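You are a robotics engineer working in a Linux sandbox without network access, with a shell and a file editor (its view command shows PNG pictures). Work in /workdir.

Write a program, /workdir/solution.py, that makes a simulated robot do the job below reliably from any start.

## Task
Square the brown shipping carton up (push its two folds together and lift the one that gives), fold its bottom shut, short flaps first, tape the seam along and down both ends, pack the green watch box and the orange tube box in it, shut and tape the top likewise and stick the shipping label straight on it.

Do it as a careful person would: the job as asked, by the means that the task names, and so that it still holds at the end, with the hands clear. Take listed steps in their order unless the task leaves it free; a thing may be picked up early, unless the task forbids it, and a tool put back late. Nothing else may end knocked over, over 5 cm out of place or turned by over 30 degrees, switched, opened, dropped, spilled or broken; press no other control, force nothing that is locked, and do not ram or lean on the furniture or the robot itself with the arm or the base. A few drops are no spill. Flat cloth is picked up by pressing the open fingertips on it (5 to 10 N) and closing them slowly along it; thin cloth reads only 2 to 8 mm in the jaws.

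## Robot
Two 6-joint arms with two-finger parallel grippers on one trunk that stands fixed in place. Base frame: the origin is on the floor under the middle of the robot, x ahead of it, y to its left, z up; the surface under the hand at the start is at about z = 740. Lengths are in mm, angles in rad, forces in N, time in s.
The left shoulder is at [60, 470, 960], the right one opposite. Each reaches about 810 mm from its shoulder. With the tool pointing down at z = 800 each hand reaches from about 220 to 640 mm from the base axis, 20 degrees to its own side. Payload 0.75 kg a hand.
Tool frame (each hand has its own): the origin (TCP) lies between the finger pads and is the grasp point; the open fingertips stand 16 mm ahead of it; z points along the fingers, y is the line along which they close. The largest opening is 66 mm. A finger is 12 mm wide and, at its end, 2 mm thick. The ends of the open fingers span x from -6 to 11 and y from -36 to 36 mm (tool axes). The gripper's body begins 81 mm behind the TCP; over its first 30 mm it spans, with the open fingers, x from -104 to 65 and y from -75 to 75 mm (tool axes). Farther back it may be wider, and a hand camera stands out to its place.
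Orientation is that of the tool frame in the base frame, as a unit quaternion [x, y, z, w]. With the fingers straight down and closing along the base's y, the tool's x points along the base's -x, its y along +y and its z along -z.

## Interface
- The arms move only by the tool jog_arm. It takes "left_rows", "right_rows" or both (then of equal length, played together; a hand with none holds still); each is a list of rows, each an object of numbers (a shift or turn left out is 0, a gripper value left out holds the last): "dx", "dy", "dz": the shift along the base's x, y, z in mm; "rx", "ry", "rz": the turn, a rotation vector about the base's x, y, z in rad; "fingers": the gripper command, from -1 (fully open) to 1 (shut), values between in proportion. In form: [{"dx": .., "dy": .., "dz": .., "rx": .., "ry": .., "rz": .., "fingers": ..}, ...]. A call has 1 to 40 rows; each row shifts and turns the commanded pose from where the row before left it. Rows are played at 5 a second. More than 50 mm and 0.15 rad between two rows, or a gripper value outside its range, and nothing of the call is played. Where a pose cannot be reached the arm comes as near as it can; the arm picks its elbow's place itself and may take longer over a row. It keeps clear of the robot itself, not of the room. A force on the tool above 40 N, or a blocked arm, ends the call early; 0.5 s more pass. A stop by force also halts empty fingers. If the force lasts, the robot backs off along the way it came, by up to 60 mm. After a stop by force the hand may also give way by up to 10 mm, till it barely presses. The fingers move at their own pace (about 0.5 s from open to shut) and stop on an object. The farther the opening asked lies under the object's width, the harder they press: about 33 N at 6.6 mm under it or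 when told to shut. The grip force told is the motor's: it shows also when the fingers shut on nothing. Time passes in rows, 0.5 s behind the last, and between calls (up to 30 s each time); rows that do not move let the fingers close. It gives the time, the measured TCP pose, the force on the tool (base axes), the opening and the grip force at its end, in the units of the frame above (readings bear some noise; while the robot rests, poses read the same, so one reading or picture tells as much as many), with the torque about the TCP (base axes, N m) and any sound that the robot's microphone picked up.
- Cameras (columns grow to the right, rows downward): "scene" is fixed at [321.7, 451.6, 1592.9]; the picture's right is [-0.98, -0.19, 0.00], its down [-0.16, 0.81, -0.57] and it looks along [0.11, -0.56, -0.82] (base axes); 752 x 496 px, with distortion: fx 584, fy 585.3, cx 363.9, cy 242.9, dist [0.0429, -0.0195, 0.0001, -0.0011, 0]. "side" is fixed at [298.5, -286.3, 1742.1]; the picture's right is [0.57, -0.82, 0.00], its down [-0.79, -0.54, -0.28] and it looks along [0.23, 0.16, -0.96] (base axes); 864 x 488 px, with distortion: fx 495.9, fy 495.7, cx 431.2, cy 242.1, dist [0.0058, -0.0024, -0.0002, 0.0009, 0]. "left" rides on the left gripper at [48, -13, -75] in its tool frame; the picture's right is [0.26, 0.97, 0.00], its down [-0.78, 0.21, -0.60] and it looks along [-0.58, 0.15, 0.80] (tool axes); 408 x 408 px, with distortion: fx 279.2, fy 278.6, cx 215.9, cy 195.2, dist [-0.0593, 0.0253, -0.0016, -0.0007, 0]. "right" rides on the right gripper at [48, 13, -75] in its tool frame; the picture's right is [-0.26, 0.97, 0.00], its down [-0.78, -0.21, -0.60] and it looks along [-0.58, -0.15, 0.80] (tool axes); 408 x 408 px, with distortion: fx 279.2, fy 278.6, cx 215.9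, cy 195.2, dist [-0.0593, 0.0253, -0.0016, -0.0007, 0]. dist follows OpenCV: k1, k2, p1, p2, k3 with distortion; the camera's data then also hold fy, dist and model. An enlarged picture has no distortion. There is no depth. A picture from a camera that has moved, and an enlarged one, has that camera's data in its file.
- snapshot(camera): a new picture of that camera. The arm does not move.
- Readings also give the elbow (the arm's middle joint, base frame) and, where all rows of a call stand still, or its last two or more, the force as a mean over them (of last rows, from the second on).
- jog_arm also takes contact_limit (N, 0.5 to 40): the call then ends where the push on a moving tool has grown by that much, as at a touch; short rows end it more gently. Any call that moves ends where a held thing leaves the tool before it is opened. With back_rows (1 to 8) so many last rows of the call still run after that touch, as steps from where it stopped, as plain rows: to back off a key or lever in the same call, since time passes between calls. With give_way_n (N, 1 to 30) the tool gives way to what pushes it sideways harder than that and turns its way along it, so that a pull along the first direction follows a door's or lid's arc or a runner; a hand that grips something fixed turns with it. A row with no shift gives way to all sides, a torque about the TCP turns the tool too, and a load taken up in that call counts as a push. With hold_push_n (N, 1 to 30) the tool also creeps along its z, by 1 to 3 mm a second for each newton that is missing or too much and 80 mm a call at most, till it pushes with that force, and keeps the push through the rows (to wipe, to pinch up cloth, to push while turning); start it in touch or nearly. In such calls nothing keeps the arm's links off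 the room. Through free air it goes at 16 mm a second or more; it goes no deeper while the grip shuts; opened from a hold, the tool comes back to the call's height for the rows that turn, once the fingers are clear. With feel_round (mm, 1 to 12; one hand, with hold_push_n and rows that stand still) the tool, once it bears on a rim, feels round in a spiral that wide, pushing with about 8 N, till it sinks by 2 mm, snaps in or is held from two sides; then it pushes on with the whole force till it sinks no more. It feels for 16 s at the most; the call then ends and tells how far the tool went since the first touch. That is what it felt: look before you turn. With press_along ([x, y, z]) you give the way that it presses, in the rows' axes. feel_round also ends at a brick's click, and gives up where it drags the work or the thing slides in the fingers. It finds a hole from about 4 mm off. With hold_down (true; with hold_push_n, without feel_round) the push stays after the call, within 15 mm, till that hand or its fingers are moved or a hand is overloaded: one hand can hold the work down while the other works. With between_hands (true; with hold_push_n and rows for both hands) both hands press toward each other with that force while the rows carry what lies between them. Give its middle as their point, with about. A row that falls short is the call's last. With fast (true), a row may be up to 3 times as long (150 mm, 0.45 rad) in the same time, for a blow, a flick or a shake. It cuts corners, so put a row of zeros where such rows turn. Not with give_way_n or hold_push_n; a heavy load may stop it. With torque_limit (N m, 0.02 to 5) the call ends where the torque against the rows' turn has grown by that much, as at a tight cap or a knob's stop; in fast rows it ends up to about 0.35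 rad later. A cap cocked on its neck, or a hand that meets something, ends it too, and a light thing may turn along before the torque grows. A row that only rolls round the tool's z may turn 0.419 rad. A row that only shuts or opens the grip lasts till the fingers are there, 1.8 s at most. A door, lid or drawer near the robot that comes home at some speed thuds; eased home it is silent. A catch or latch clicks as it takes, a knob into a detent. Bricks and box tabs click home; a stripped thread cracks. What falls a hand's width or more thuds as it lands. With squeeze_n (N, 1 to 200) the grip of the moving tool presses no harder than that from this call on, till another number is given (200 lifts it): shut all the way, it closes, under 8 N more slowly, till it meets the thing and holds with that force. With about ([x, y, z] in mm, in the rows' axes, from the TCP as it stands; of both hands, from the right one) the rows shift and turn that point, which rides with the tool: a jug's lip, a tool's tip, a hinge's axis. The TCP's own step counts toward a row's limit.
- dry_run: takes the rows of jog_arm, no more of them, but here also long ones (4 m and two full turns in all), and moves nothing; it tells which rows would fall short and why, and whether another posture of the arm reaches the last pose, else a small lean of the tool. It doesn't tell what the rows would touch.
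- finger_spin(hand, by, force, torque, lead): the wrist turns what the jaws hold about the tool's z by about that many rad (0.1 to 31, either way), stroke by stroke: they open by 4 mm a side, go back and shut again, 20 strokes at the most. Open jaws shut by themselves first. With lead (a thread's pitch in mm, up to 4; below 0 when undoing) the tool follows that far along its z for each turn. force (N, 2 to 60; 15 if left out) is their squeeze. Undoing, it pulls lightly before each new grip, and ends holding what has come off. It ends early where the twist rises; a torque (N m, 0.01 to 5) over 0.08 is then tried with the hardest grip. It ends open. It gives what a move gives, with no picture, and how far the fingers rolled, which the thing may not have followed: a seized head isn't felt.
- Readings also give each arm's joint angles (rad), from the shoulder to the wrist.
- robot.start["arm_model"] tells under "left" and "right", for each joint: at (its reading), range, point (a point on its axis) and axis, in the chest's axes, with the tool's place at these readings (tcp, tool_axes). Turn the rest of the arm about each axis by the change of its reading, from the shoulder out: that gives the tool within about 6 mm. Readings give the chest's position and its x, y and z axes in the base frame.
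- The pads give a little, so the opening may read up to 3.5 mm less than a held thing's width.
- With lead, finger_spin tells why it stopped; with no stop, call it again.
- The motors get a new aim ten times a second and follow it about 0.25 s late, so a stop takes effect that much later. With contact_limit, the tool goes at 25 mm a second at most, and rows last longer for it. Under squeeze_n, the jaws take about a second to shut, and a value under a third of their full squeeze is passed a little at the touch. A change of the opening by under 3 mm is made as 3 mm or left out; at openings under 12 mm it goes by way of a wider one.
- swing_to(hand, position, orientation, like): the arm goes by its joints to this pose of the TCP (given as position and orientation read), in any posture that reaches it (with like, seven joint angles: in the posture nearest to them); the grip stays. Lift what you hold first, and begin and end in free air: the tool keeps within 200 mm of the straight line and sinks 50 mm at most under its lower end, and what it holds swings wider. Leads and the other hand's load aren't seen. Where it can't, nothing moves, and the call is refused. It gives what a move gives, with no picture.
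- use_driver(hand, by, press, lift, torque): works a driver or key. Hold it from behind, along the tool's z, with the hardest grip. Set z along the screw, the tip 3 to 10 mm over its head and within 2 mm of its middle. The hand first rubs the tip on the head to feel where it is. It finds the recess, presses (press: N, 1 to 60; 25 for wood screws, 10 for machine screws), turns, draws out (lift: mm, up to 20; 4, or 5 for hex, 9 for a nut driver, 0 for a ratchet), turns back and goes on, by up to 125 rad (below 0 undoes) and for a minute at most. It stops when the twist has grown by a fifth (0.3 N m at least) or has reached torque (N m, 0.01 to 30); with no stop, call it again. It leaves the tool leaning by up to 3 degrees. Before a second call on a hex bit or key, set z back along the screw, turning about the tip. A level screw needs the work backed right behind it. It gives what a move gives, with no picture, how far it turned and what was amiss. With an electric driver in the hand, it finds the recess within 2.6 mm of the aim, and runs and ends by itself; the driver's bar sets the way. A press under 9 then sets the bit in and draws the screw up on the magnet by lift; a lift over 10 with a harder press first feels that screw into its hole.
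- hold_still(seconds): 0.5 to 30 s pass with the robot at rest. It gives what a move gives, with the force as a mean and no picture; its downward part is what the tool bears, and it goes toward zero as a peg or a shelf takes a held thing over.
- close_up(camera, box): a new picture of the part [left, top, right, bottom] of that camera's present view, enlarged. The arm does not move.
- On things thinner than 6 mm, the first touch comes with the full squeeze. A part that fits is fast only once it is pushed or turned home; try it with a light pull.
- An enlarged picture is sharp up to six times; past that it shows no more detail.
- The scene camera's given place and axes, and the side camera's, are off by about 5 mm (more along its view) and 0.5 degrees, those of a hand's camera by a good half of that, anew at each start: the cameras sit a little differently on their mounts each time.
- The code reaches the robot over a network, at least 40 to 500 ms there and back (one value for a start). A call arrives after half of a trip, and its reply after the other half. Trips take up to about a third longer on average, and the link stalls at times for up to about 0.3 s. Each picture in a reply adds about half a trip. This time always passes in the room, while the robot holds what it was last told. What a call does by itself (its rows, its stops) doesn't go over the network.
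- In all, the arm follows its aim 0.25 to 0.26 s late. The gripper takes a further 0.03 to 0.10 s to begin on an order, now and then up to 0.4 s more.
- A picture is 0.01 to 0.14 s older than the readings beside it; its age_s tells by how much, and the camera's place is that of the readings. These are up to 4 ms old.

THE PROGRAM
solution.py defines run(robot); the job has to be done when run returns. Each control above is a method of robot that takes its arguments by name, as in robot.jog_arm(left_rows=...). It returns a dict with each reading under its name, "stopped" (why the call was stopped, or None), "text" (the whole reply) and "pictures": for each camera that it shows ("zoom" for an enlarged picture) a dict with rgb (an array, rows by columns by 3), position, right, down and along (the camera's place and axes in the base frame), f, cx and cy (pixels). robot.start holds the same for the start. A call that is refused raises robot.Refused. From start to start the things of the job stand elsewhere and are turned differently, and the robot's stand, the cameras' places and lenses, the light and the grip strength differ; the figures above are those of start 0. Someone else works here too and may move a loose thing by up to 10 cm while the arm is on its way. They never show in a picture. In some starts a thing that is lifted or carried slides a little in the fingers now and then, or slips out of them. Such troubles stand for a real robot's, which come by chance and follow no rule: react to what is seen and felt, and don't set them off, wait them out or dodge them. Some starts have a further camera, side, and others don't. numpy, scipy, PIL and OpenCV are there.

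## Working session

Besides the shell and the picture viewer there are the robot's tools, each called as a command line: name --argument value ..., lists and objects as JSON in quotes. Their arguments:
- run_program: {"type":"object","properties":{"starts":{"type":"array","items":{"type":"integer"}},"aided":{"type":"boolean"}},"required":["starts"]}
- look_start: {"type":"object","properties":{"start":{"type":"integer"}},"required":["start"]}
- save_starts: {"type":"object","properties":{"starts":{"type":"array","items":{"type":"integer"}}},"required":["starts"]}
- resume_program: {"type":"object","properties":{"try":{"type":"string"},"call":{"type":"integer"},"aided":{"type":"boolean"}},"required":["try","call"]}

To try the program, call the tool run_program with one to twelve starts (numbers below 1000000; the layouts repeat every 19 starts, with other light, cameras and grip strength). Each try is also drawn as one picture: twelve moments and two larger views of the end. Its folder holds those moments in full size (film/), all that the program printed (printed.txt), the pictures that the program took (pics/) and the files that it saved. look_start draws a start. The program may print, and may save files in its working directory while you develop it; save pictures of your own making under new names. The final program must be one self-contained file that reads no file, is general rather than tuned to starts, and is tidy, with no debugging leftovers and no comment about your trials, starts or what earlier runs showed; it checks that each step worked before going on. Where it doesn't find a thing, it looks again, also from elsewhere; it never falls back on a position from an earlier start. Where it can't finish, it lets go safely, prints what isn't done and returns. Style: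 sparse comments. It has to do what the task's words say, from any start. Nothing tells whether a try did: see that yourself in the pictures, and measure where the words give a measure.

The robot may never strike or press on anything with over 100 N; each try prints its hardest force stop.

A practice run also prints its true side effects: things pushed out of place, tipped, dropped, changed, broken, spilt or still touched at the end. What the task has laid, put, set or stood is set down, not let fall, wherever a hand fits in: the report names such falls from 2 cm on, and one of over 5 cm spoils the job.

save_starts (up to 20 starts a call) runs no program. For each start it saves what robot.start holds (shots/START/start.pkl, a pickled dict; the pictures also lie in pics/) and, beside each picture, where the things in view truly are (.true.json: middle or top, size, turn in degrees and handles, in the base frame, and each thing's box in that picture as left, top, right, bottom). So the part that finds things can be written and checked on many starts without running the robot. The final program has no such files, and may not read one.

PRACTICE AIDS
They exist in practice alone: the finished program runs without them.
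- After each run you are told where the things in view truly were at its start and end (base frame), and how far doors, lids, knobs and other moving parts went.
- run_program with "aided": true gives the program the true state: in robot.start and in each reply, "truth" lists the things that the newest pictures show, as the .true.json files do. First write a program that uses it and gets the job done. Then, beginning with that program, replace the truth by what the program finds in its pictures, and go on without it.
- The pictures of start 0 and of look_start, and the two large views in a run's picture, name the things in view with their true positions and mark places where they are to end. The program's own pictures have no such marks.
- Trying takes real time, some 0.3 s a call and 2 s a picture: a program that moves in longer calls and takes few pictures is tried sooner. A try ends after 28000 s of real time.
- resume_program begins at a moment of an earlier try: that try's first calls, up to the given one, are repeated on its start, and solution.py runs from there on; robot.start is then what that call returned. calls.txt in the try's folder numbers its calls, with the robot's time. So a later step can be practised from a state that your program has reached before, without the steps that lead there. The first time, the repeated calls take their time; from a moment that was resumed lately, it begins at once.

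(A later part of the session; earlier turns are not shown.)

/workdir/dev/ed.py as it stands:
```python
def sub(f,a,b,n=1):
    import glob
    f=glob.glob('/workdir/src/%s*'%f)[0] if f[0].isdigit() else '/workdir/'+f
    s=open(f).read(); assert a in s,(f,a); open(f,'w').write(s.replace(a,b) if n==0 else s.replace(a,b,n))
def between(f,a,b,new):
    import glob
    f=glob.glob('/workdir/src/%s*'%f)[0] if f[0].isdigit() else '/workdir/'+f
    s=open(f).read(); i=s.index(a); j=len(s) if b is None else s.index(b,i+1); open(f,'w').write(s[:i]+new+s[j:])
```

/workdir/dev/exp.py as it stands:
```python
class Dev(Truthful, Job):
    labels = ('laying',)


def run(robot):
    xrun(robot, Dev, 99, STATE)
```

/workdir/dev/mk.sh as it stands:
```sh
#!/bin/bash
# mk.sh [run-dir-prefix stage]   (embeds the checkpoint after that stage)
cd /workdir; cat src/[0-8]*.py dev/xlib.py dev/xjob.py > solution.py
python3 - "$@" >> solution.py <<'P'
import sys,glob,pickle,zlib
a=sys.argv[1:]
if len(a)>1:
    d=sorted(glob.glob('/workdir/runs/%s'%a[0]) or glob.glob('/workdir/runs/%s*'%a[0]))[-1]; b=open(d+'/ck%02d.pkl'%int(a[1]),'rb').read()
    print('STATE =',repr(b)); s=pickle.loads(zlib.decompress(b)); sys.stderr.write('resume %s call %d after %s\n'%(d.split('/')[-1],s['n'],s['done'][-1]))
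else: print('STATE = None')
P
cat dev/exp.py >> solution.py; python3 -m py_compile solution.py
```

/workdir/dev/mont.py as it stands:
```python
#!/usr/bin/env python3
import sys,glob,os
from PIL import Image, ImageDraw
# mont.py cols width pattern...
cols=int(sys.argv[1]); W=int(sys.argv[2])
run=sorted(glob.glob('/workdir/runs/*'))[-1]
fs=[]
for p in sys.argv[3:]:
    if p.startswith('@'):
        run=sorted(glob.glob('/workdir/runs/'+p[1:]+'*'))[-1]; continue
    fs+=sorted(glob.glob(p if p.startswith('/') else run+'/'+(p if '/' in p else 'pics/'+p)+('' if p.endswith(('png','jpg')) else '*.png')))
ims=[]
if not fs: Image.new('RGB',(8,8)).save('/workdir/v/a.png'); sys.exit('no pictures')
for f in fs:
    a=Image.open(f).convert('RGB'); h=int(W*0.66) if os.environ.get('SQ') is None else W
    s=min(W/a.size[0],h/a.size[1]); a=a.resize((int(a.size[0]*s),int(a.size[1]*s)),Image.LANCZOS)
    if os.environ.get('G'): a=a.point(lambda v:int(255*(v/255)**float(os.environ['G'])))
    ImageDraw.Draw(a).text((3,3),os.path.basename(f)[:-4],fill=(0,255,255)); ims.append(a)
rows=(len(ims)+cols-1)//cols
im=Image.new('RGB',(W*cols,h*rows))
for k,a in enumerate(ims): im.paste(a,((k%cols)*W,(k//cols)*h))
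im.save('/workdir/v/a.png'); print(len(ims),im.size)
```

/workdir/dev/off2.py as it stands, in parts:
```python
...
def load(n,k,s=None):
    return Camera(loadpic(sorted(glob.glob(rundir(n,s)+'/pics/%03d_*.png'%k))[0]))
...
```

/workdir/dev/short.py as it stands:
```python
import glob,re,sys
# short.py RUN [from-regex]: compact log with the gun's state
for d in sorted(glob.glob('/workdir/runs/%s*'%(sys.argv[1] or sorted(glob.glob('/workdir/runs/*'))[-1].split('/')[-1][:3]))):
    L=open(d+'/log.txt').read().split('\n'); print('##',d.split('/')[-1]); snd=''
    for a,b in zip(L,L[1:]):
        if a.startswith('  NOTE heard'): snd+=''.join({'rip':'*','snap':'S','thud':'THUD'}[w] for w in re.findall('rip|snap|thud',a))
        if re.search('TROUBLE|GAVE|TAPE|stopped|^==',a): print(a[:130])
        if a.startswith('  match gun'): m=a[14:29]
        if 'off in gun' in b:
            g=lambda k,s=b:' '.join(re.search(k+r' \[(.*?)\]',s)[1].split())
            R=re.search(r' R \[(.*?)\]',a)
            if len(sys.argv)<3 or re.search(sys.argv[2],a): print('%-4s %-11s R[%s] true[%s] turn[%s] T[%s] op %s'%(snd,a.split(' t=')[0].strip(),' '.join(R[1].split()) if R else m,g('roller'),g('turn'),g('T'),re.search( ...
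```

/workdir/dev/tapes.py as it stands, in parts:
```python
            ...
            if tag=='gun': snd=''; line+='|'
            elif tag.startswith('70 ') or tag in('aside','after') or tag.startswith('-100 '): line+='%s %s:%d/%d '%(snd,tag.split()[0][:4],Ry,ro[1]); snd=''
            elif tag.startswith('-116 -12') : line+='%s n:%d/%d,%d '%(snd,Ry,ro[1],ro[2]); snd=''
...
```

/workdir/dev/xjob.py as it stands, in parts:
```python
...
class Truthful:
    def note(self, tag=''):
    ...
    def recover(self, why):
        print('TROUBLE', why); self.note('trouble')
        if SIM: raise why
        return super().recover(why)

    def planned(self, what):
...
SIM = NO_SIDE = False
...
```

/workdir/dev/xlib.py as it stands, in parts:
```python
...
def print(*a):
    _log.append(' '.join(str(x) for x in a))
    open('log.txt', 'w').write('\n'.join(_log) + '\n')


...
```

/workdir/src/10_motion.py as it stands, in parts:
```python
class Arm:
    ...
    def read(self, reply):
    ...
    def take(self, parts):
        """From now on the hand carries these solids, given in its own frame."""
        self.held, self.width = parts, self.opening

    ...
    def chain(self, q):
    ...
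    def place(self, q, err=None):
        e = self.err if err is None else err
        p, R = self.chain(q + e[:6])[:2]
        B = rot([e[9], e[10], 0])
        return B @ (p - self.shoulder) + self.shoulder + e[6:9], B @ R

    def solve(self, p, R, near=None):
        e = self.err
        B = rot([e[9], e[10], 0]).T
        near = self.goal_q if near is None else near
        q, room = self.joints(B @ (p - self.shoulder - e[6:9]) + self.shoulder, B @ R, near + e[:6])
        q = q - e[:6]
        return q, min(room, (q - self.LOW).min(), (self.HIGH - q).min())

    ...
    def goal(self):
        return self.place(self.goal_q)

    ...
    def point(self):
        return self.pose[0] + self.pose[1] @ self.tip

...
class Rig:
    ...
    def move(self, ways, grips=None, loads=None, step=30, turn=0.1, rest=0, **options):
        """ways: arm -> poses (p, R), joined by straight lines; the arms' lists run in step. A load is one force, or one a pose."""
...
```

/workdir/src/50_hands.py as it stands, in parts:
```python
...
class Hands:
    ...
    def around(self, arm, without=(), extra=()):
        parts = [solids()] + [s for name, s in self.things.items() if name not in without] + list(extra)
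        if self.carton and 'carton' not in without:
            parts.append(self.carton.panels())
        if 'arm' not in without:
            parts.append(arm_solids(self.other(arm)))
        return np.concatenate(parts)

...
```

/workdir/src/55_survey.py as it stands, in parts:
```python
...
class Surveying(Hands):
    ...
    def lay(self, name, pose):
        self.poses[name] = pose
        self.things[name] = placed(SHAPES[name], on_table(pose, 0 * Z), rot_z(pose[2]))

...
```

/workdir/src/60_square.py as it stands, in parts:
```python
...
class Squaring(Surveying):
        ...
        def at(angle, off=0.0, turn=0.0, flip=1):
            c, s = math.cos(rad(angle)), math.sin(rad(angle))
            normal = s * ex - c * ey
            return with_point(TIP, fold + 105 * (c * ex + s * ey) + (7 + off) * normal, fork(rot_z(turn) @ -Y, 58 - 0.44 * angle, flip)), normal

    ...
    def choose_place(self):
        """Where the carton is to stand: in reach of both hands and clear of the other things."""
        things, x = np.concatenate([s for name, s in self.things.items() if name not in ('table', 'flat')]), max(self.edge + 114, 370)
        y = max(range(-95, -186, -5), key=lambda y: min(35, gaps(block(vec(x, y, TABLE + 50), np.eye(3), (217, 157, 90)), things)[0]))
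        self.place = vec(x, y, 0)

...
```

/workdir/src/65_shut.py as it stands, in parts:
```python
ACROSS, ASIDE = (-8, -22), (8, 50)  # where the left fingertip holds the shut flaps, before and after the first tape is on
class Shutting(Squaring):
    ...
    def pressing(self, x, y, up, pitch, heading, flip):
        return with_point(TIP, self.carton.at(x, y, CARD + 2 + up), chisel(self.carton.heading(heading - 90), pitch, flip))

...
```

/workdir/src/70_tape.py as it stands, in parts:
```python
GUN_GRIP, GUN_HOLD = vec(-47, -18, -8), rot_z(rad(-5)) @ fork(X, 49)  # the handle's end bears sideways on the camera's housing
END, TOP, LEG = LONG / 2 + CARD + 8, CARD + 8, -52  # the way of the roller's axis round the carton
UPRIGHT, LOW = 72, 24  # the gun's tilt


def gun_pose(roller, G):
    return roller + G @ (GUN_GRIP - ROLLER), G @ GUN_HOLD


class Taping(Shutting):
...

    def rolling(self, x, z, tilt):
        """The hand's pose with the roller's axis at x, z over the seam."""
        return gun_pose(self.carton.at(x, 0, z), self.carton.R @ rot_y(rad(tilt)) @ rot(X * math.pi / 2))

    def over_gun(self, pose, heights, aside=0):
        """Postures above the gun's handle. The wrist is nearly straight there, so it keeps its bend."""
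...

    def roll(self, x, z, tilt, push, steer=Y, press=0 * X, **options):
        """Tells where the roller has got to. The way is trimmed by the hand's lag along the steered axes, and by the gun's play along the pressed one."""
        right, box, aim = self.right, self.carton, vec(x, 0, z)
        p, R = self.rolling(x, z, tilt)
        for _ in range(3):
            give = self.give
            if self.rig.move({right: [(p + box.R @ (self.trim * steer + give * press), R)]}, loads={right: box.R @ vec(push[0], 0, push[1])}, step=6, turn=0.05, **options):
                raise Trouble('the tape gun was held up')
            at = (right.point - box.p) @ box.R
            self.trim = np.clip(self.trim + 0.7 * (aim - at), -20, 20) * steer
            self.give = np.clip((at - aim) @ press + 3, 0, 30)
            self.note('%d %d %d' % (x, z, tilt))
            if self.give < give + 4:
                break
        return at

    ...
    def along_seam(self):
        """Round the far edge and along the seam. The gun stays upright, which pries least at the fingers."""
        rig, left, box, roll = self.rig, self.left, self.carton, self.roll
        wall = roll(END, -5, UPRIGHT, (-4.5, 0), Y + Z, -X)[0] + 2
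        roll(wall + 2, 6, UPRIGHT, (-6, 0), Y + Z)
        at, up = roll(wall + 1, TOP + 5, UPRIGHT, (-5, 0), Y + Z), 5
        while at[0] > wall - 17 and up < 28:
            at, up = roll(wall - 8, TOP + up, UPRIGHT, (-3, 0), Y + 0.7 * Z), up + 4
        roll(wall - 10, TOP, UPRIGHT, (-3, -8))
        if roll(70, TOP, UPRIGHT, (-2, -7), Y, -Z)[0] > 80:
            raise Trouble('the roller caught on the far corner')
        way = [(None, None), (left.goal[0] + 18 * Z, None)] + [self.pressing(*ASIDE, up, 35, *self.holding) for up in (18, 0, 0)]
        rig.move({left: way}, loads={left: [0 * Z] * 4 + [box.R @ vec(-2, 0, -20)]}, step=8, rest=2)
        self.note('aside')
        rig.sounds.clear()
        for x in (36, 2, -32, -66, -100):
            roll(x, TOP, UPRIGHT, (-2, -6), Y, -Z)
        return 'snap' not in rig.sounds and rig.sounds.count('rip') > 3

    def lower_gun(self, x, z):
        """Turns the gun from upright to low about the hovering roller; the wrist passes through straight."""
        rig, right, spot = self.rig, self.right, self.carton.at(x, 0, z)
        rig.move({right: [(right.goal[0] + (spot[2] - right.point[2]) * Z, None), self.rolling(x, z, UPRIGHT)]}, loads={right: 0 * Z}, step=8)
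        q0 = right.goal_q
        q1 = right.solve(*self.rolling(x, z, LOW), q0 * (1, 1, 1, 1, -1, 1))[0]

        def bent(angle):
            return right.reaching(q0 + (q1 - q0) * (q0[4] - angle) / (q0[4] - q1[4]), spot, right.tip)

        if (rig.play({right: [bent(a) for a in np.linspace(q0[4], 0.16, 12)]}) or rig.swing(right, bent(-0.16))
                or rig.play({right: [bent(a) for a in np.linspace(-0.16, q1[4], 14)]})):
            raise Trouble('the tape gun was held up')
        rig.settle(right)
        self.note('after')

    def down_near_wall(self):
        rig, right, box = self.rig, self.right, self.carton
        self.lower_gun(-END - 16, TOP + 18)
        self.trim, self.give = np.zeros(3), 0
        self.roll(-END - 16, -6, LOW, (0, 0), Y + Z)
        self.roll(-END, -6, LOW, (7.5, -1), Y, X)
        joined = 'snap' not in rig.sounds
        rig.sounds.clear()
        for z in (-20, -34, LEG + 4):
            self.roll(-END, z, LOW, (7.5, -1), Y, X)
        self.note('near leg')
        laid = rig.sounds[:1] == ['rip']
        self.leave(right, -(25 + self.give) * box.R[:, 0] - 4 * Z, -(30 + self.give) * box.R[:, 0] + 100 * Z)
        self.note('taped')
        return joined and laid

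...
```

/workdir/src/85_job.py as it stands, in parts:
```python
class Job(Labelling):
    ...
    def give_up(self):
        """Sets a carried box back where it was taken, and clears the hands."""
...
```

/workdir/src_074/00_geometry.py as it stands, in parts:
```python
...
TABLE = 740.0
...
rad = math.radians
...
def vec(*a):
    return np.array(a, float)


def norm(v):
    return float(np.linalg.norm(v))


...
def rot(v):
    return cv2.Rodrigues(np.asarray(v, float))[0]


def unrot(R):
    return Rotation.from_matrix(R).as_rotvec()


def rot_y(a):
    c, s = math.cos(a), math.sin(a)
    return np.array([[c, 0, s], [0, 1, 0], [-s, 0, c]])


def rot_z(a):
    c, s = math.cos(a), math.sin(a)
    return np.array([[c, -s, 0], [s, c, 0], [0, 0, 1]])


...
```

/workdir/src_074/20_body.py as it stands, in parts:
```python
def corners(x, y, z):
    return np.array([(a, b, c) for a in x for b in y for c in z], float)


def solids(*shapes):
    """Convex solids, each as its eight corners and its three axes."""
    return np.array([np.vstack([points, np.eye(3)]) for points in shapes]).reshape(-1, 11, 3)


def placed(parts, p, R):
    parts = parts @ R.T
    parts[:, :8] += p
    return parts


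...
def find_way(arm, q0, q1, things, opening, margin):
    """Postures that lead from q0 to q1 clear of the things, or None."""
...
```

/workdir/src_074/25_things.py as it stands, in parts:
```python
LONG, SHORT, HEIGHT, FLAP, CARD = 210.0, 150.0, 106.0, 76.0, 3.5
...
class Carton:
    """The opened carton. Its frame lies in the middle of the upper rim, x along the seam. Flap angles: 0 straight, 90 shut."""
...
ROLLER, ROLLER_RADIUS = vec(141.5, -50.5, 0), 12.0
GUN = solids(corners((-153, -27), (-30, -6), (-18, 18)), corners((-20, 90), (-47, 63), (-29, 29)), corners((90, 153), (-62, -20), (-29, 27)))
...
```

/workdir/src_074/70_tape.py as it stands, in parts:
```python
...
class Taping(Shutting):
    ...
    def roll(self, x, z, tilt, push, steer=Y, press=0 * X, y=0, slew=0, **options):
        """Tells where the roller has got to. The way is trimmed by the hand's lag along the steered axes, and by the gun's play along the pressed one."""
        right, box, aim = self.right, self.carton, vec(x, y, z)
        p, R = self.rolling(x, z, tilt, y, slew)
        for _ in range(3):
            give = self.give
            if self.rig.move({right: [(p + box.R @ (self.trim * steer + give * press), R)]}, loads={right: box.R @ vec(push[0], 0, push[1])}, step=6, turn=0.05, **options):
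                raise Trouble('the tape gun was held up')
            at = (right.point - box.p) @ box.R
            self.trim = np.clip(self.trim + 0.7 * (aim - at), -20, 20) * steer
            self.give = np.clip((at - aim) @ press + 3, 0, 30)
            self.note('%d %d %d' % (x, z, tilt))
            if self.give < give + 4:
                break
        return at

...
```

```bash
cd /workdir && python3 - <<'E'
import pickle,glob,cv2,numpy as np
fs=sorted(glob.glob('runs/075_start57/d*_gun.pkl'))
d=pickle.load(open(fs[-1],'rb')); print(d['TR']['red tape gun'])
import json
ps=sorted(glob.glob('runs/075_start57/pics/*.png')); print(ps[-8:])
E
python3 dev/mont.py 2 700 runs/075_start57/film/11_862s.png runs/075_start57/pics/62[3-6]*.png; grep -n "" runs/075_start57/calls.txt | sed -n 285,312p | cut -c1-100; tail -5 runs/075_start57/printed.txt | cut -c1-300
```

```text
{'name': 'red tape gun', 'centre': array([ 635.1741661, -247.9338004,  789.       ]), 'size': [307.0, 125.0, 58.0], 'yaw': -25.58072128414012, 'tilt': 90, 'foot_top_z': [676.0, 903.0], 'handles': [array([ 550.87638832, -207.54958739,  772.        ])]}
['runs/075_start57/pics/617_zoom.png', 'runs/075_start57/pics/618_zoom.png', 'runs/075_start57/pics/620_left.png', 'runs/075_start57/pics/621_right.png', 'runs/075_start57/pics/623_zoom.png', 'runs/075_start57/pics/624_zoom.png', 'runs/075_start57/pics/625_left.png', 'runs/075_start57/pics/626_right.png']
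285:285 444.4 s jog_arm
286:286 446.9 s jog_arm
287:287 449.6 s jog_arm
288:288 451.2 s jog_arm
289:289 454.8 s jog_arm
290:290 456.0 s jog_arm
291:291 457.5 s swing_to
292:292 462.0 s jog_arm
293:293 464.2 s jog_arm
294:294 464.4 s close_up
295:295 464.6 s close_up
296:296 464.9 s snapshot
297:297 469.5 s jog_arm
298:298 471.6 s jog_arm
299:299 471.8 s close_up
300:300 472.0 s close_up
301:301 473.1 s jog_arm
302:302 474.0 s jog_arm
303:303 475.0 s jog_arm
304:304 476.3 s jog_arm
305:305 477.1 s jog_arm
306:306 478.0 s jog_arm
307:307 478.9 s jog_arm
308:308 479.9 s jog_arm
309:309 480.8 s jog_arm
310:310 481.7 s jog_arm
311:311 482.5 s jog_arm
312:312 483.4 s jog_armno pictures
```

View /workdir/v/a.png

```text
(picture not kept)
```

```bash
cd /workdir && cat dev/mont.py | head -30; python3 - <<'E'
import cv2,numpy as np
d='runs/075_start57/'
ims=[cv2.imread(d+f) for f in ('film/11_862s.png','pics/623_zoom.png','pics/624_zoom.png','pics/626_right.png')]
ims=[cv2.resize(i,(int(i.shape[1]*480/i.shape[0]),480)) for i in ims]
W=max(ims[0].shape[1]+ims[1].shape[1],ims[2].shape[1]+ims[3].shape[1])
rows=[np.hstack(ims[:2]),np.hstack(ims[2:])]
cv2.imwrite('v/a.png',np.vstack([np.pad(r,((0,0),(0,W-r.shape[1]),(0,0))) for r in rows]))
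E
```

```text
#!/usr/bin/env python3
import sys,glob,os
from PIL import Image, ImageDraw
# mont.py cols width pattern...
cols=int(sys.argv[1]); W=int(sys.argv[2])
run=sorted(glob.glob('/workdir/runs/*'))[-1]
fs=[]
for p in sys.argv[3:]:
    if p.startswith('@'):
        run=sorted(glob.glob('/workdir/runs/'+p[1:]+'*'))[-1]; continue
    fs+=sorted(glob.glob(p if p.startswith('/') else run+'/'+(p if '/' in p else 'pics/'+p)+('' if p.endswith(('png','jpg')) else '*.png')))
ims=[]
if not fs: Image.new('RGB',(8,8)).save('/workdir/v/a.png'); sys.exit('no pictures')
for f in fs:
    a=Image.open(f).convert('RGB'); h=int(W*0.66) if os.environ.get('SQ') is None else W
    s=min(W/a.size[0],h/a.size[1]); a=a.resize((int(a.size[0]*s),int(a.size[1]*s)),Image.LANCZOS)
    if os.environ.get('G'): a=a.point(lambda v:int(255*(v/255)**float(os.environ['G'])))
    ImageDraw.Draw(a).text((3,3),os.path.basename(f)[:-4],fill=(0,255,255)); ims.append(a)
rows=(len(ims)+cols-1)//cols
im=Image.new('RGB',(W*cols,h*rows))
for k,a in enumerate(ims): im.paste(a,((k%cols)*W,(k//cols)*h))
im.save('/workdir/v/a.png'); print(len(ims),im.size)
```

View /workdir/v/a.png

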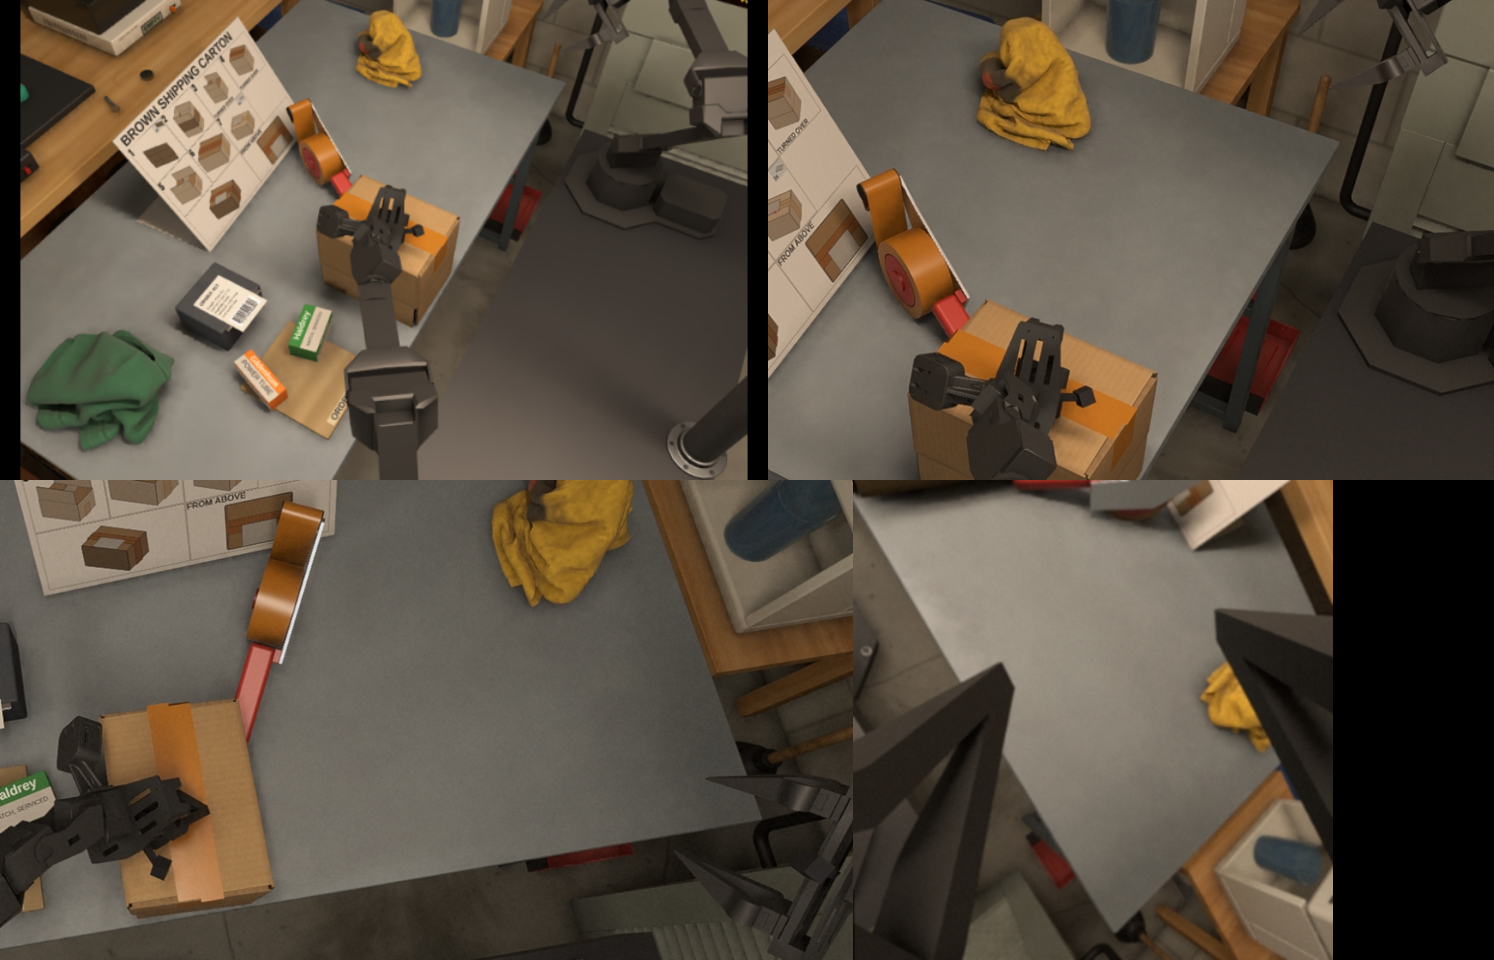

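```bash
cd /workdir && cat > /tmp/pl3.py <<'E'
import pickle,glob,sys,numpy as np
G={}
exec(''.join(open(f).read() for f in sorted(glob.glob('/workdir/src/[0-8]*.py'))),G); globals().update(G)
L=pickle.load(open('/workdir/v/layouts.pkl','rb'))
class R:
    start=pickle.load(open('/workdir/shots/0/start.pkl','rb'))
np.set_printoptions(precision=2,suppress=True,linewidth=200)
def setup(k,top):
    job=Job(R); lay=L[k]; job.edge=lay['edge']; job.floors=dict(green=9,orange=9)
    job.things={'table': solids(corners((180, 1100), (-900, 900), (300, TABLE)))}
    for n,p in lay['poses'].items(): job.lay(n,p)
    job.choose_place(); job.things.pop('flat'); job.things.pop('gun')
    job.carton=Carton(vec(*job.place[:2],top),rot_z(job.place[2]),0,(90,)*4,(0,)*4 if top>900 else (90,)*4)
    r,l=job.right,job.left; r.opening=22; l.opening=0
    r.take(placed(GUN, -GUN_HOLD.T @ GUN_GRIP, GUN_HOLD.T)); r.tip = GUN_HOLD.T @ (ROLLER - GUN_GRIP)
    l.q=l.solve(*job.pressing(*ASIDE,0,35,12,1),vec(0,.3,1.3,0,1.2,0))[0]
    return job,lay['poses']['gun']
def rows(r,q0,way):
    out=[]
    for q1 in way:
        fine=[r.chain(q0+(q1-q0)*t)[:2] for t in np.linspace(0,1,9)]
        n=max(max(norm(v[0]-u[0])/38,norm(unrot(v[1]@u[1].T))/0.125) for u,v in zip(fine,fine[1:])); n=max(1,math.ceil(max(8*n,abs(q1-q0).max()/0.2)))
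        out+=[q0+(q1-q0)*t for t in np.arange(1,n+1)/n]; q0=q1
    return out
def show(job,qs,every=2):
    r=job.right
    for i,q in list(enumerate(qs))[::every]:
        p,Rr=r.place(q); Gn=Rr@GUN_HOLD.T; c=p-Gn@GUN_GRIP; low=placed(r.held,p,Rr)[:,:8,2].min()
        print('%2d'%(i+1),c.round(),'low %3.0f'%(low-TABLE),'tilt %3.0f'%np.degrees(np.arccos(Gn[2,2])),'x',Gn[:,0],q)
if __name__=='__main__':
    job,home=setup(0,922); r=job.right
    qh=job.over_gun(home,(130,))[0]
    p,Rr=job.rolling(-END-32,LEG+100,LOW); q0=r.solve(p,Rr,vec(1.96,-0.23,2.31,1.63,-0.96,0.79))[0]
    print(home); way=find_way(r,q0,qh,job.around(r),22,28); print(len(way)); show(job,rows(r,q0,way))
    qs=r.solve(*job.rolling(END + 28, LEG - 10, 80), vec(0.8, 0.3, 1.5, 1, 1, 1.5))[0]
    way=find_way(r,qh,qs,job.around(r),22,28); print(len(way)); show(job,rows(r,qh,way))
    print([ (k,np.round(L[k]['poses']['gun']*(1,1,57.3)).astype(int).tolist()) for k in range(19)])
E
python3 /tmp/pl3.py
```

```text
[ 498.62 -509.25    0.17]
1
 1 [ 175.  -93. 1082.] low 236 tilt  89 x [ 0.95 -0.03 -0.31] [ 1.82 -0.27  2.29  1.56 -0.9   0.68]
 3 [ 239.  -96. 1097.] low 276 tilt  87 x [ 0.99 -0.1  -0.12] [ 1.62 -0.23  2.31  1.36 -0.86  0.63]
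 5 [ 298. -109. 1106.] low 307 tilt  82 x [ 0.98 -0.16  0.07] [ 1.42 -0.2   2.33  1.16 -0.82  0.59]
 7 [ 351. -131. 1108.] low 298 tilt  76 x [ 0.95 -0.19  0.24] [ 1.22 -0.17  2.36  0.96 -0.78  0.55]
 9 [ 399. -160. 1102.] low 271 tilt  69 x [ 0.91 -0.18  0.38] [ 1.02 -0.14  2.38  0.75 -0.73  0.51]
11 [ 442. -196. 1088.] low 243 tilt  60 x [ 0.86 -0.14  0.48] [ 0.82 -0.11  2.4   0.55 -0.69  0.47]
13 [ 477. -241. 1066.] low 215 tilt  52 x [ 0.84 -0.07  0.54] [ 0.62 -0.08  2.42  0.35 -0.65  0.42]
15 [ 503. -293. 1038.] low 189 tilt  43 x [0.84 0.   0.55] [ 0.42 -0.05  2.44  0.15 -0.61  0.38]
17 [ 518. -351. 1004.] low 165 tilt  34 x [0.86 0.08 0.51] [ 0.22 -0.02  2.46 -0.06 -0.56  0.34]
19 [ 520. -414.  967.] low 143 tilt  26 x [0.89 0.13 0.43] [ 0.02  0.02  2.48 -0.26 -0.52  0.3 ]
21 [ 507. -477.  928.] low 123 tilt  19 x [0.93 0.17 0.31] [-0.18  0.05  2.5  -0.46 -0.48  0.25]
1
 1 [ 517. -515.  912.] low 118 tilt  14 x [0.97 0.09 0.24] [-0.25  0.09  2.44 -0.5  -0.38  0.31]
 3 [ 556. -522.  921.] low 128 tilt  13 x [ 0.97 -0.1   0.21] [-0.18  0.14  2.29 -0.38 -0.23  0.45]
 5 [ 591. -518.  928.] low 140 tilt  17 x [ 0.95 -0.27  0.15] [-0.11  0.19  2.14 -0.26 -0.08  0.6 ]
 7 [ 620. -503.  933.] low 145 tilt  25 x [ 0.91 -0.41  0.05] [-0.05  0.24  2.   -0.14  0.07  0.75]
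 9 [ 643. -475.  936.] low 125 tilt  34 x [ 0.86 -0.51 -0.09] [ 0.02  0.3   1.85 -0.02  0.23  0.9 ]
11 [ 659. -435.  939.] low 100 tilt  43 x [ 0.79 -0.55 -0.25] [0.09 0.35 1.7  0.1  0.38 1.05]
13 [ 667. -384.  943.] low  77 tilt  53 x [ 0.72 -0.54 -0.44] [0.16 0.4  1.55 0.22 0.53 1.2 ]
15 [ 666. -324.  949.] low  62 tilt  62 x [ 0.64 -0.47 -0.61] [0.22 0.45 1.4  0.35 0.68 1.34]
17 [ 654. -258.  959.] low  58 tilt  71 x [ 0.53 -0.35 -0.77] [0.29 0.5  1.25 0.47 0.83 1.49]
19 [ 629. -190.  975.] low  67 tilt  80 x [ 0.41 -0.21 -0.89] [0.36 0.56 1.11 0.59 0.98 1.64]
21 [ 592. -125.  996.] low  91 tilt  87 x [ 0.26 -0.06 -0.96] [0.42 0.61 0.96 0.71 1.14 1.79]
[(0, [499, -509, 10]), (1, [381, -522, 3]), (2, [491, -484, 3]), (3, [484, -573, 10]), (4, [386, -651, 12]), (5, [422, -489, 11]), (6, [497, -458, 15]), (7, [435, -445, 17]), (8, [460, -629, 3]), (9, [454, -478, 3]), (10, [437, -414, 2]), (11, [379, -535, 4]), (12, [494, -501, 3]), (13, [456, -499, 18]), (14, [510, -544, 8]), (15, [468, -543, 10]), (16, [440, -417, 7]), (17, [476, -508, 12]), (18, [461, -507, 8])]
```

```bash
cd /workdir && cat dev/ed.py; python3 - <<'E'
exec(open('dev/ed.py').read())
sub('70','''    def rolling(self, x, z, tilt):
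        """The hand's pose with the roller's axis at x, z over the seam."""
        return gun_pose(self.carton.at(x, 0, z), self.carton.R @ rot_y(rad(tilt)) @ rot(X * math.pi / 2))
''','''    def rolling(self, x, z, tilt, y=0):
        """The hand's pose with the middle of the roller at this point of the carton."""
        return gun_pose(self.carton.at(x, y, z), self.carton.R @ rot_y(rad(tilt)) @ rot(X * math.pi / 2))
''')
sub('70','''press=0 * X, **options):''','''press=0 * X, y=0, **options):''')
sub('70','''vec(x, 0, z)
        p, R = self.rolling(x, z, tilt)''','''vec(x, y, z)
        p, R = self.rolling(x, z, tilt, y)''')
sub('70','''            if self.give < give + 4:
                break''','''            if self.give < give + 4 or x == LAST:
                break''')
sub('70','''END, TOP, LEG = LONG / 2 + CARD + 8, CARD + 8, -52  # the way of the roller's axis round the carton
UPRIGHT, LOW = 72, 24  # the gun's tilt
''','''END, TOP, LEG, LAST = LONG / 2 + CARD + 8, CARD + 8, -52, -97  # the way of the roller's axis round the carton
UPRIGHT, LOW = 72, 24  # the gun's tilt
''')
sub('70','(36, 2, -32, -66, -100)','(36, 2, -32, -66, LAST)')
between('70','    def lower_gun(self, x, z):','        q0 = right.goal_q','''    def lower_gun(self):
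        """Turns the gun from upright to low about the hovering roller. The wrist passes through straight, and near the shoulder."""
        rig, right, z = self.rig, self.right, TOP + 24
        x = next((x for x in np.arange(-END - 16, -60, 8) if norm((self.carton.at(x, 0, 0) - right.shoulder)[:2]) > 370), -60)
        spot = self.carton.at(x, 0, z)
        rig.move({right: [(right.goal[0] + (spot[2] - right.point[2]) * Z, None), self.rolling(x, z, UPRIGHT)]}, loads={right: 0 * Z}, step=8)
''')
between('70','    def down_near_wall(self):',"        self.note('near leg')",'''    def down_near_wall(self):
        """Pressed on this wall, the gun swivels to the right in the fingers, so it is aimed to the left."""
        rig, right, box = self.rig, self.right, self.carton
        roll = functools.partial(self.roll, tilt=LOW, y=11)
        self.lower_gun()
        self.trim, self.give = np.zeros(3), 0
        for z in (TOP + 20, -4):
            roll(-END - 16, z, push=(0, 0), steer=Y + Z)
        roll(-END, -4, push=(7.5, -1), press=X)
        joined = 'snap' not in rig.sounds
        rig.sounds.clear()
        for z in (-19, -34, LEG + 4):
            roll(-END, z, push=(7.5, -1), press=X)
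''')
sub('60','''        y = max(range(-95, -186, -5), key=lambda y: min(35,''','''        y = max(range(-95, -181, -5), key=lambda y: min(35,''')
E
sed -n '/def lower_gun/,/def put_gun_back/p' src/70_tape.py; sed -i "s/tag.startswith('-100 ')/tag.startswith('-97 ')/" dev/tapes.py; dev/mk.sh 075_start61 3
```

```text
def sub(f,a,b,n=1):
    import glob
    f=glob.glob('/workdir/src/%s*'%f)[0] if f[0].isdigit() else '/workdir/'+f
    s=open(f).read(); assert a in s,(f,a); open(f,'w').write(s.replace(a,b) if n==0 else s.replace(a,b,n))
def between(f,a,b,new):
    import glob
    f=glob.glob('/workdir/src/%s*'%f)[0] if f[0].isdigit() else '/workdir/'+f
    s=open(f).read(); i=s.index(a); j=len(s) if b is None else s.index(b,i+1); open(f,'w').write(s[:i]+new+s[j:])
    def lower_gun(self):
        """Turns the gun from upright to low about the hovering roller. The wrist passes through straight, and near the shoulder."""
        rig, right, z = self.rig, self.right, TOP + 24
        x = next((x for x in np.arange(-END - 16, -60, 8) if norm((self.carton.at(x, 0, 0) - right.shoulder)[:2]) > 370), -60)
        spot = self.carton.at(x, 0, z)
        rig.move({right: [(right.goal[0] + (spot[2] - right.point[2]) * Z, None), self.rolling(x, z, UPRIGHT)]}, loads={right: 0 * Z}, step=8)
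        q0 = right.goal_q
        q1 = right.solve(*self.rolling(x, z, LOW), q0 * (1, 1, 1, 1, -1, 1))[0]

        def bent(angle):
            return right.reaching(q0 + (q1 - q0) * (q0[4] - angle) / (q0[4] - q1[4]), spot, right.tip)

        if (rig.play({right: [bent(a) for a in np.linspace(q0[4], 0.16, 12)]}) or rig.swing(right, bent(-0.16))
                or rig.play({right: [bent(a) for a in np.linspace(-0.16, q1[4], 14)]})):
            raise Trouble('the tape gun was held up')
        rig.settle(right)
        self.note('after')

    def down_near_wall(self):
        """Pressed on this wall, the gun swivels to the right in the fingers, so it is aimed to the left."""
        rig, right, box = self.rig, self.right, self.carton
        roll = functools.partial(self.roll, tilt=LOW, y=11)
        self.lower_gun()
        self.trim, self.give = np.zeros(3), 0
        for z in (TOP + 20, -4):
            roll(-END - 16, z, push=(0, 0), steer=Y + Z)
        roll(-END, -4, push=(7.5, -1), press=X)
        joined = 'snap' not in rig.sounds
        rig.sounds.clear()
        for z in (-19, -34, LEG + 4):
            roll(-END, z, push=(7.5, -1), press=X)
        self.note('near leg')
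        laid = rig.sounds[:1] == ['rip']
        self.leave(right, -(25 + self.give) * box.R[:, 0] - 4 * Z, -(30 + self.give) * box.R[:, 0] + 100 * Z)
        self.note('taped')
        return joined and laid

    def put_gun_back(self):resume 075_start61 call 210 after fold the near short flap of the bottom
```

```bash
cd /workdir && python3 - <<'E'
exec(open('dev/ed.py').read())
sub('dev/xjob.py','''            if SIM: raise
            return job''','''            if SIM: raise
            job.give_up()
            return job''')
E
dev/mk.sh; dev/simall "0 4 8"; grep -E 'TROUBLE|GAVE|Error|== end' /tmp/sim_{0,4,8}.log; dev/mk.sh 075_start61 3
```

```text
/tmp/sim_0.log:== end t=864 calls 420 cpu 11
/tmp/sim_4.log:== end t=899 calls 424 cpu 14
/tmp/sim_8.log:== end t=945 calls 452 cpu 19resume 075_start61 call 210 after fold the near short flap of the bottom
```

resume_program --try "075_start61" --call 210 --aided true

```text
start 61: the program ran to its end; ended at 1473 s after 722 calls; force stops 0; side effects: none; picture: runs/077_start61/film.png
truly, at the start (base frame, mm): brown shipping carton middle [382.0, -276.0, 742.0], turned -83.0 degrees; green watch box middle [401.0, -6.0, 770.0], turned -123.0 degrees; brown shipping carton inside top [335.0, -282.0, 818.0], turned -83.0 degrees; orange tube box middle [261.0, 107.0, 764.0], turned 10.0 degrees; shipping label middle [517.0, -24.0, 815.0], turned -107.0 degrees; order board middle [336.0, 26.0, 744.0], turned -78.0 degrees; brown shipping carton back wall middle [399.0, -425.0, 751.0], turned to 178.0 degrees (shut 90.0, open 0.0); brown shipping carton back bottom flap middle [309.0, -436.0, 751.0], turned to 0.0 degrees (shut 90.0, open 0.0); brown shipping carton right wall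 middle [403.0, -455.0, 744.0], turned to 2.0 degrees (shut 90.0, open 0.0); brown shipping carton back top flap middle [490.0, -415.0, 751.0], turned to 0.0 degrees (shut 90.0, open 0.0); brown shipping carton left wall middle [379.0, -246.0, 748.0], turned to 2.0 degrees (shut 90.0, open 0.0); brown shipping carton right bottom flap middle [316.0, -465.0, 744.0], turned to -0.0 degrees (shut 90.0, open 0.0); brown shipping carton front bottom flap middle [291.0, -287.0, 742.0], turned to 0.0 degrees (shut 90.0, open 0.0); brown shipping carton left bottom flap middle [292.0, -257.0, 748.0], turned to 0.0 degrees (shut 90.0, open 0.0); brown shipping carton right top flap middle [490.0, -445.0, 744.0], turned to -0.0 degrees (shut 90.0, open 0.0); brown shipping carton front top flap middle [473.0, -266.0, 742.0], turned to 0.0 degrees (shut 90.0, open 0.0)
truly, at the end (base frame, mm): brown shipping carton middle [371.0, -107.0, 869.0], turned -180.0 degrees; green watch box middle [401.0, -6.0, 770.0], turned -123.0 degrees; brown shipping carton inside top [371.0, -183.0, 916.0], turned -180.0 degrees; orange tube box middle [261.0, 107.0, 764.0], turned 10.0 degrees; shipping label middle [517.0, -24.0, 815.0], turned -107.0 degrees; brown shipping carton right bottom flap middle [302.0, -184.0, 918.0], turned to 90.0 degrees (shut 90.0, open 0.0); brown shipping carton back bottom flap middle [370.0, -222.0, 922.0], turned to 90.3 degrees (shut 90.0, open 0.0); brown shipping carton front bottom flap middle [371.0, -145.0, 922.0], turned to 90.1 degrees (shut 90.0, open 0.0); brown shipping carton back wall middle [371.0, -260.0, 869.0], turned to 90.4 degrees (shut 90.0, open 0.0); brown shipping carton right wall middle [264.0, -184.0, 869.0], turned to 89.6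 degrees (shut 90.0, open 0.0); brown shipping carton left bottom flap middle [439.0, -183.0, 918.0], turned to 90.0 degrees (shut 90.0, open 0.0); brown shipping carton left wall middle [478.0, -183.0, 869.0], turned to 89.6 degrees (shut 90.0, open 0.0); brown shipping carton right top flap middle [264.0, -184.0, 782.0], turned to -0.0 degrees (shut 90.0, open 0.0); brown shipping carton back top flap middle [371.0, -260.0, 778.0], turned to 0.5 degrees (shut 90.0, open 0.0); brown shipping carton front top flap middle [371.0, -107.0, 778.0], turned to 1.1 degrees (shut 90.0, open 0.0); brown shipping carton left top flap middle [478.0, -183.0, 782.0], turned to 0.0 degrees (shut 90.0, open 0.0)
truly, parts that move: brown shipping carton back wall turns from 90 (shut) to 0 (open) degrees: 178 at the start, 45 to 178 on the way, 90.4 at the end; brown shipping carton back bottom flap turns from 90 (shut) to 0 (open) degrees: 0 at the start, -87.9 to 90.5 on the way, 90.3 at the end; brown shipping carton right wall turns from 90 (shut) to 0 (open) degrees: 2 at the start, 2 to 135 on the way, 89.6 at the end; brown shipping carton back top flap turns from 90 (shut) to 0 (open) degrees: 0 at the start, -1.6 to 5.2 on the way, 0.5 at the end; brown shipping carton left wall turns from 90 (shut) to 0 (open) degrees: 2 at the start, 2 to 135 on the way, 89.6 at the end; brown shipping carton right bottom flap turns from 90 (shut) to 0 (open) degrees: -0 at the start, -0 to 160.9 on the way, 90 at the end; brown shipping carton front bottom flap turns from 90 (shut) to 0 (open) degrees: 0 at the start, -4.9 to 90.5 on the way, 90.1 at the end; brown shipping carton left bottom flap turns from 90 (shut) to 0 (open) degrees: 0 at the start, 0 to 165.1 on the way, 90 at the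 end
```

```bash
cd /workdir && dev/lg "" "^== end|TROUBLE|GAVE|VISION|TAPE|askew|force on|thud" | cut -c1-200; python3 dev/tapes.py 077
```

```text
#### 077_start61
TROUBLE the gun has been moved
  TAPE seam not heard
  TAPE (False,)
  TAPE (False,)
TROUBLE the gun has been moved
TROUBLE the gun has been moved
  TAPE (False,)
TROUBLE the gun has been moved
  TAPE (False,)
GAVE UP something slipped out of the right hand
61 4 |*** 70:-2/12  asid:-1/12 S**** -97:-6/9  FALSE
61 4 S afte:-3/11  end:18,-61  FALSE
61 4 |**** 70:-3/-1  asid:-4/-2 ***** -97:-2/1 S afte:-3/-4 ** end:-7,-65  FALSE
61 4 |***** 70:-2/-3  asid:-3/-5 ***** -97:-5/-5 S afte:-5/-8 *** end:-3,-63  FALSE
61 4 |***** 70:-4/-7  asid:-4/-7 ***** -97:-7/-7 S afte:-4/-7 *** end:0,-63  FALSE
```

```bash
cd /workdir && ls runs | tail -3 && python3 dev/short.py 077 '^(-97|after|-132|-116 -4 |gun|70 |ready)' | cut -c1-150; grep -E "MOVED|match gun|thud" runs/077_start61/log.txt | cut -c1-160
```

```text
075_start67
076_start0
077_start61
## 077_start61
== 4 fold the long flaps of the bottom and tape them t=336 calls 210 cpu 1
TROUBLE the gun has been moved
     gun         R[  [ 387 -651]  ] true[101 -493 13] turn[-0.2 1.1 -1.] T[-0.1 0.2 -0.] op 22.2
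     ready       R[142 0 -63] true[135 6 -63] turn[-0.4 1.9 -1.8] T[-0. 0. -0.1] op 22.3
***  70 11 72    R[68 -2 16] true[63 12 14] turn[-0.8 4.5 -1.] T[0. -0.2 0.1] op 22.5
S**** -97 11 72   R[-110 -6 9] true[-113 9 7] turn[-0.8 4.3 -0.8] T[-0.1 0.4 0.] op 22.5
  TAPE seam not heard
S    after       R[-59 -3 36] true[-60 11 31] turn[-0.7 4. -1.2] T[-0.1 0.3 -0.2] op 22.5
     -132 31 24  R[-132 6 30] true[-132 21 26] turn[-0.7 4.1 -1.] T[-0. 0.3 0.1] op 22.5
     -132 -4 24  R[-133 9 -4] true[-133 23 -8] turn[-0.7 3.9 -0.8] T[-0.1 0.3 -0.1] op 22.5
     -116 -4 24  R[-118 7 -7] true[-121 19 -15] turn[-0.6 3.2 -2.1] T[-0.2 1.2 -0.2] op 22.6
  TAPE (False,)
     gun         R[  [ 392 -658]  ] true[164 -486 12] turn[-0.2 1.3 -0.6] T[-0.2 0.3 -0.] op 22.2
     ready       R[147 -1 -61] true[149 2 -63] turn[-0.3 1.8 0.7] T[0.1 0.2 0.1] op 22.3
**** 70 11 72    R[69 -3 15] true[73 -1 14] turn[-0.2 1.1 1.] T[0. -0.2 0.1] op 22.3
***** -97 11 72   R[-102 -2 15] true[-97 1 14] turn[-0.3 1.4 1.] T[0. 0. 0.1] op 22.3
S    after       R[-68 -3 35] true[-66 -4 32] turn[-0.1 0.3 -0.7] T[0. 0.4 0.1] op 22.1
     -132 31 24  R[-131 8 32] true[-128 5 30] turn[0.1 -0.7 -0.6] T[0. 0.3 0.1] op 22.1
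     -132 -4 24  R[-132 10 -3] true[-129 9 -4] turn[-0. 0.1 -0.3] T[0. 0.3 -0.2] op 22.1
*    -116 -4 24  R[-116 9 -5] true[-122 -4 -18] turn[0.6 -3.1 -3.6] T[0. 1.1 -0.2] op 22.5
  TAPE (False,)
TROUBLE the gun has been moved
TROUBLE the gun has been moved
*S   gun         R[  [ 392 -657]  ] true[163 -489 16] turn[-0.1 0.6 -1.3] T[-0.2 0.4 -0.] op 22.2
     ready       R[146 4 -64] true[142 4 -66] turn[-0.2 0.9 -0.8] T[0. 0.2 0.] op 22.2
***** 70 11 72    R[67 -2 15] true[67 -3 14] turn[-0.1 0.5 -0.2] T[-0. -0.1 0.1] op 22.2
***** -97 11 72   R[-108 -5 10] true[-113 -5 9] turn[-0.1 0.4 -1.5] T[0.1 0.2 -0.] op 22.1
S    after       R[-67 -5 36] true[-67 -8 32] turn[0.1 -0.5 -1.2] T[0. 0.4 0.1] op 22.1
     -132 31 24  R[-131 6 31] true[-131 4 28] turn[0.1 -0.3 -1.] T[0. 0.3 0.1] op 22.1
     -132 -4 24  R[-134 6 -3] true[-134 4 -9] turn[0.1 -0.5 -1.4] T[0. 0.3 -0.1] op 22.1
*    -116 -4 24  R[-116 7 -5] true[-120 -2 -16] turn[0.4 -2.3 -3.2] T[-0. 1.1 -0.2] op 22.3
  TAPE (False,)
TROUBLE the gun has been moved
**S  gun         R[  [ 393 -658]  ] true[164 -493 16] turn[-0.1 0.4 -2.] T[-0.1 0.2 0.1] op 22.2
     ready       R[145 0 -65] true[140 0 -66] turn[-0.1 0.5 -1.2] T[-0. 0.2 0.1] op 22.2
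***** 70 11 72    R[67 -4 15] true[63 -7 14] turn[0.1 -0.6 -1.] T[0. -0.2 0.1] op 22.2
***** -97 11 72   R[-109 -7 8] true[-113 -7 7] turn[-0. 0.1 -1.3] T[0. 0.2 0.] op 22.1
S    after       R[-69 -4 35] true[-71 -7 28] turn[0.1 -0.7 -2.] T[0. 0.3 0.1] op 22.1
     -132 31 24  R[-132 5 31] true[-133 2 25] turn[0.2 -1.1 -1.8] T[0. 0.2 0.1] op 22.1
     -132 -4 24  R[-134 7 -4] true[-136 4 -10] turn[0.1 -0.8 -1.9] T[0.1 0.3 -0.1] op 22.1
*    -116 -4 24  R[-116 5 -5] true[-121 -2 -14] turn[0.4 -2.1 -3.1] T[-0. 1. -0.2] op 22.2
  TAPE (False,)
  NOTE stopped in row 10 (right hand): the held thing left the tool; the commanded pose is now the measured one
GAVE UP something slipped out of the right hand
  match gun     [ 385 -648]   12 views 4 clear 0.65 shown 2.6 like 0.99 err [3 0] 0
  match gun     [ 390 -655]   23 views 4 clear 0.63 shown 1.0 like 0.99 err [ 8 -6] 11
  match gun     [ 384 -648]   12 views 4 clear 0.67 shown 2.7 like 0.95 err [2 1] 0
  match gun     [ 387 -651]   17 views 4 clear 0.65 shown 1.2 like 1.00 err [ 5 -3] 5
  match gun     [ 388 -651]   10 views 4 clear 0.66 shown 2.4 like 0.99 err [3 1] 1
  match gun     [ 392 -658]   21 views 4 clear 0.66 shown 1.0 like 0.99 err [ 7 -6] 11
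  match gun     [ 387 -651]   10 views 4 clear 0.67 shown 2.6 like 1.00 err [3 1] 1
  match gun     [ 391 -658]   22 views 4 clear 0.69 shown 1.0 like 1.00 err [ 7 -6] 12
  match gun     [ 387 -651]   10 views 4 clear 0.65 shown 2.6 like 1.00 err [3 1] 1
  match gun     [ 390 -658]   22 views 4 clear 0.71 shown 1.0 like 1.00 err [ 6 -6] 12
  match gun     [ 388 -650]   11 views 4 clear 0.64 shown 2.5 like 1.00 err [3 2] 1
  match gun     [ 392 -657]   20 views 4 clear 0.59 shown 1.0 like 1.00 err [ 8 -5] 10
  match gun     [ 388 -651]   10 views 4 clear 0.66 shown 2.6 like 0.82 err [3 0] 1
  match gun     [ 392 -659]   22 views 4 clear 0.69 shown 1.0 like 1.01 err [ 7 -7] 13
  match gun     [ 388 -651]   10 views 4 clear 0.63 shown 2.3 like 1.00 err [3 1] 1
  match gun     [ 393 -658]   20 views 4 clear 0.63 shown 1.0 like 1.00 err [ 7 -6] 11
  match gun     [ 390 -650]   11 views 4 clear 0.64 shown 2.4 like 0.99 err [3 1] 1
  match gun     [ 393 -656]   21 views 4 clear 0.67 shown 1.0 like 1.00 err [ 7 -5] 10
```

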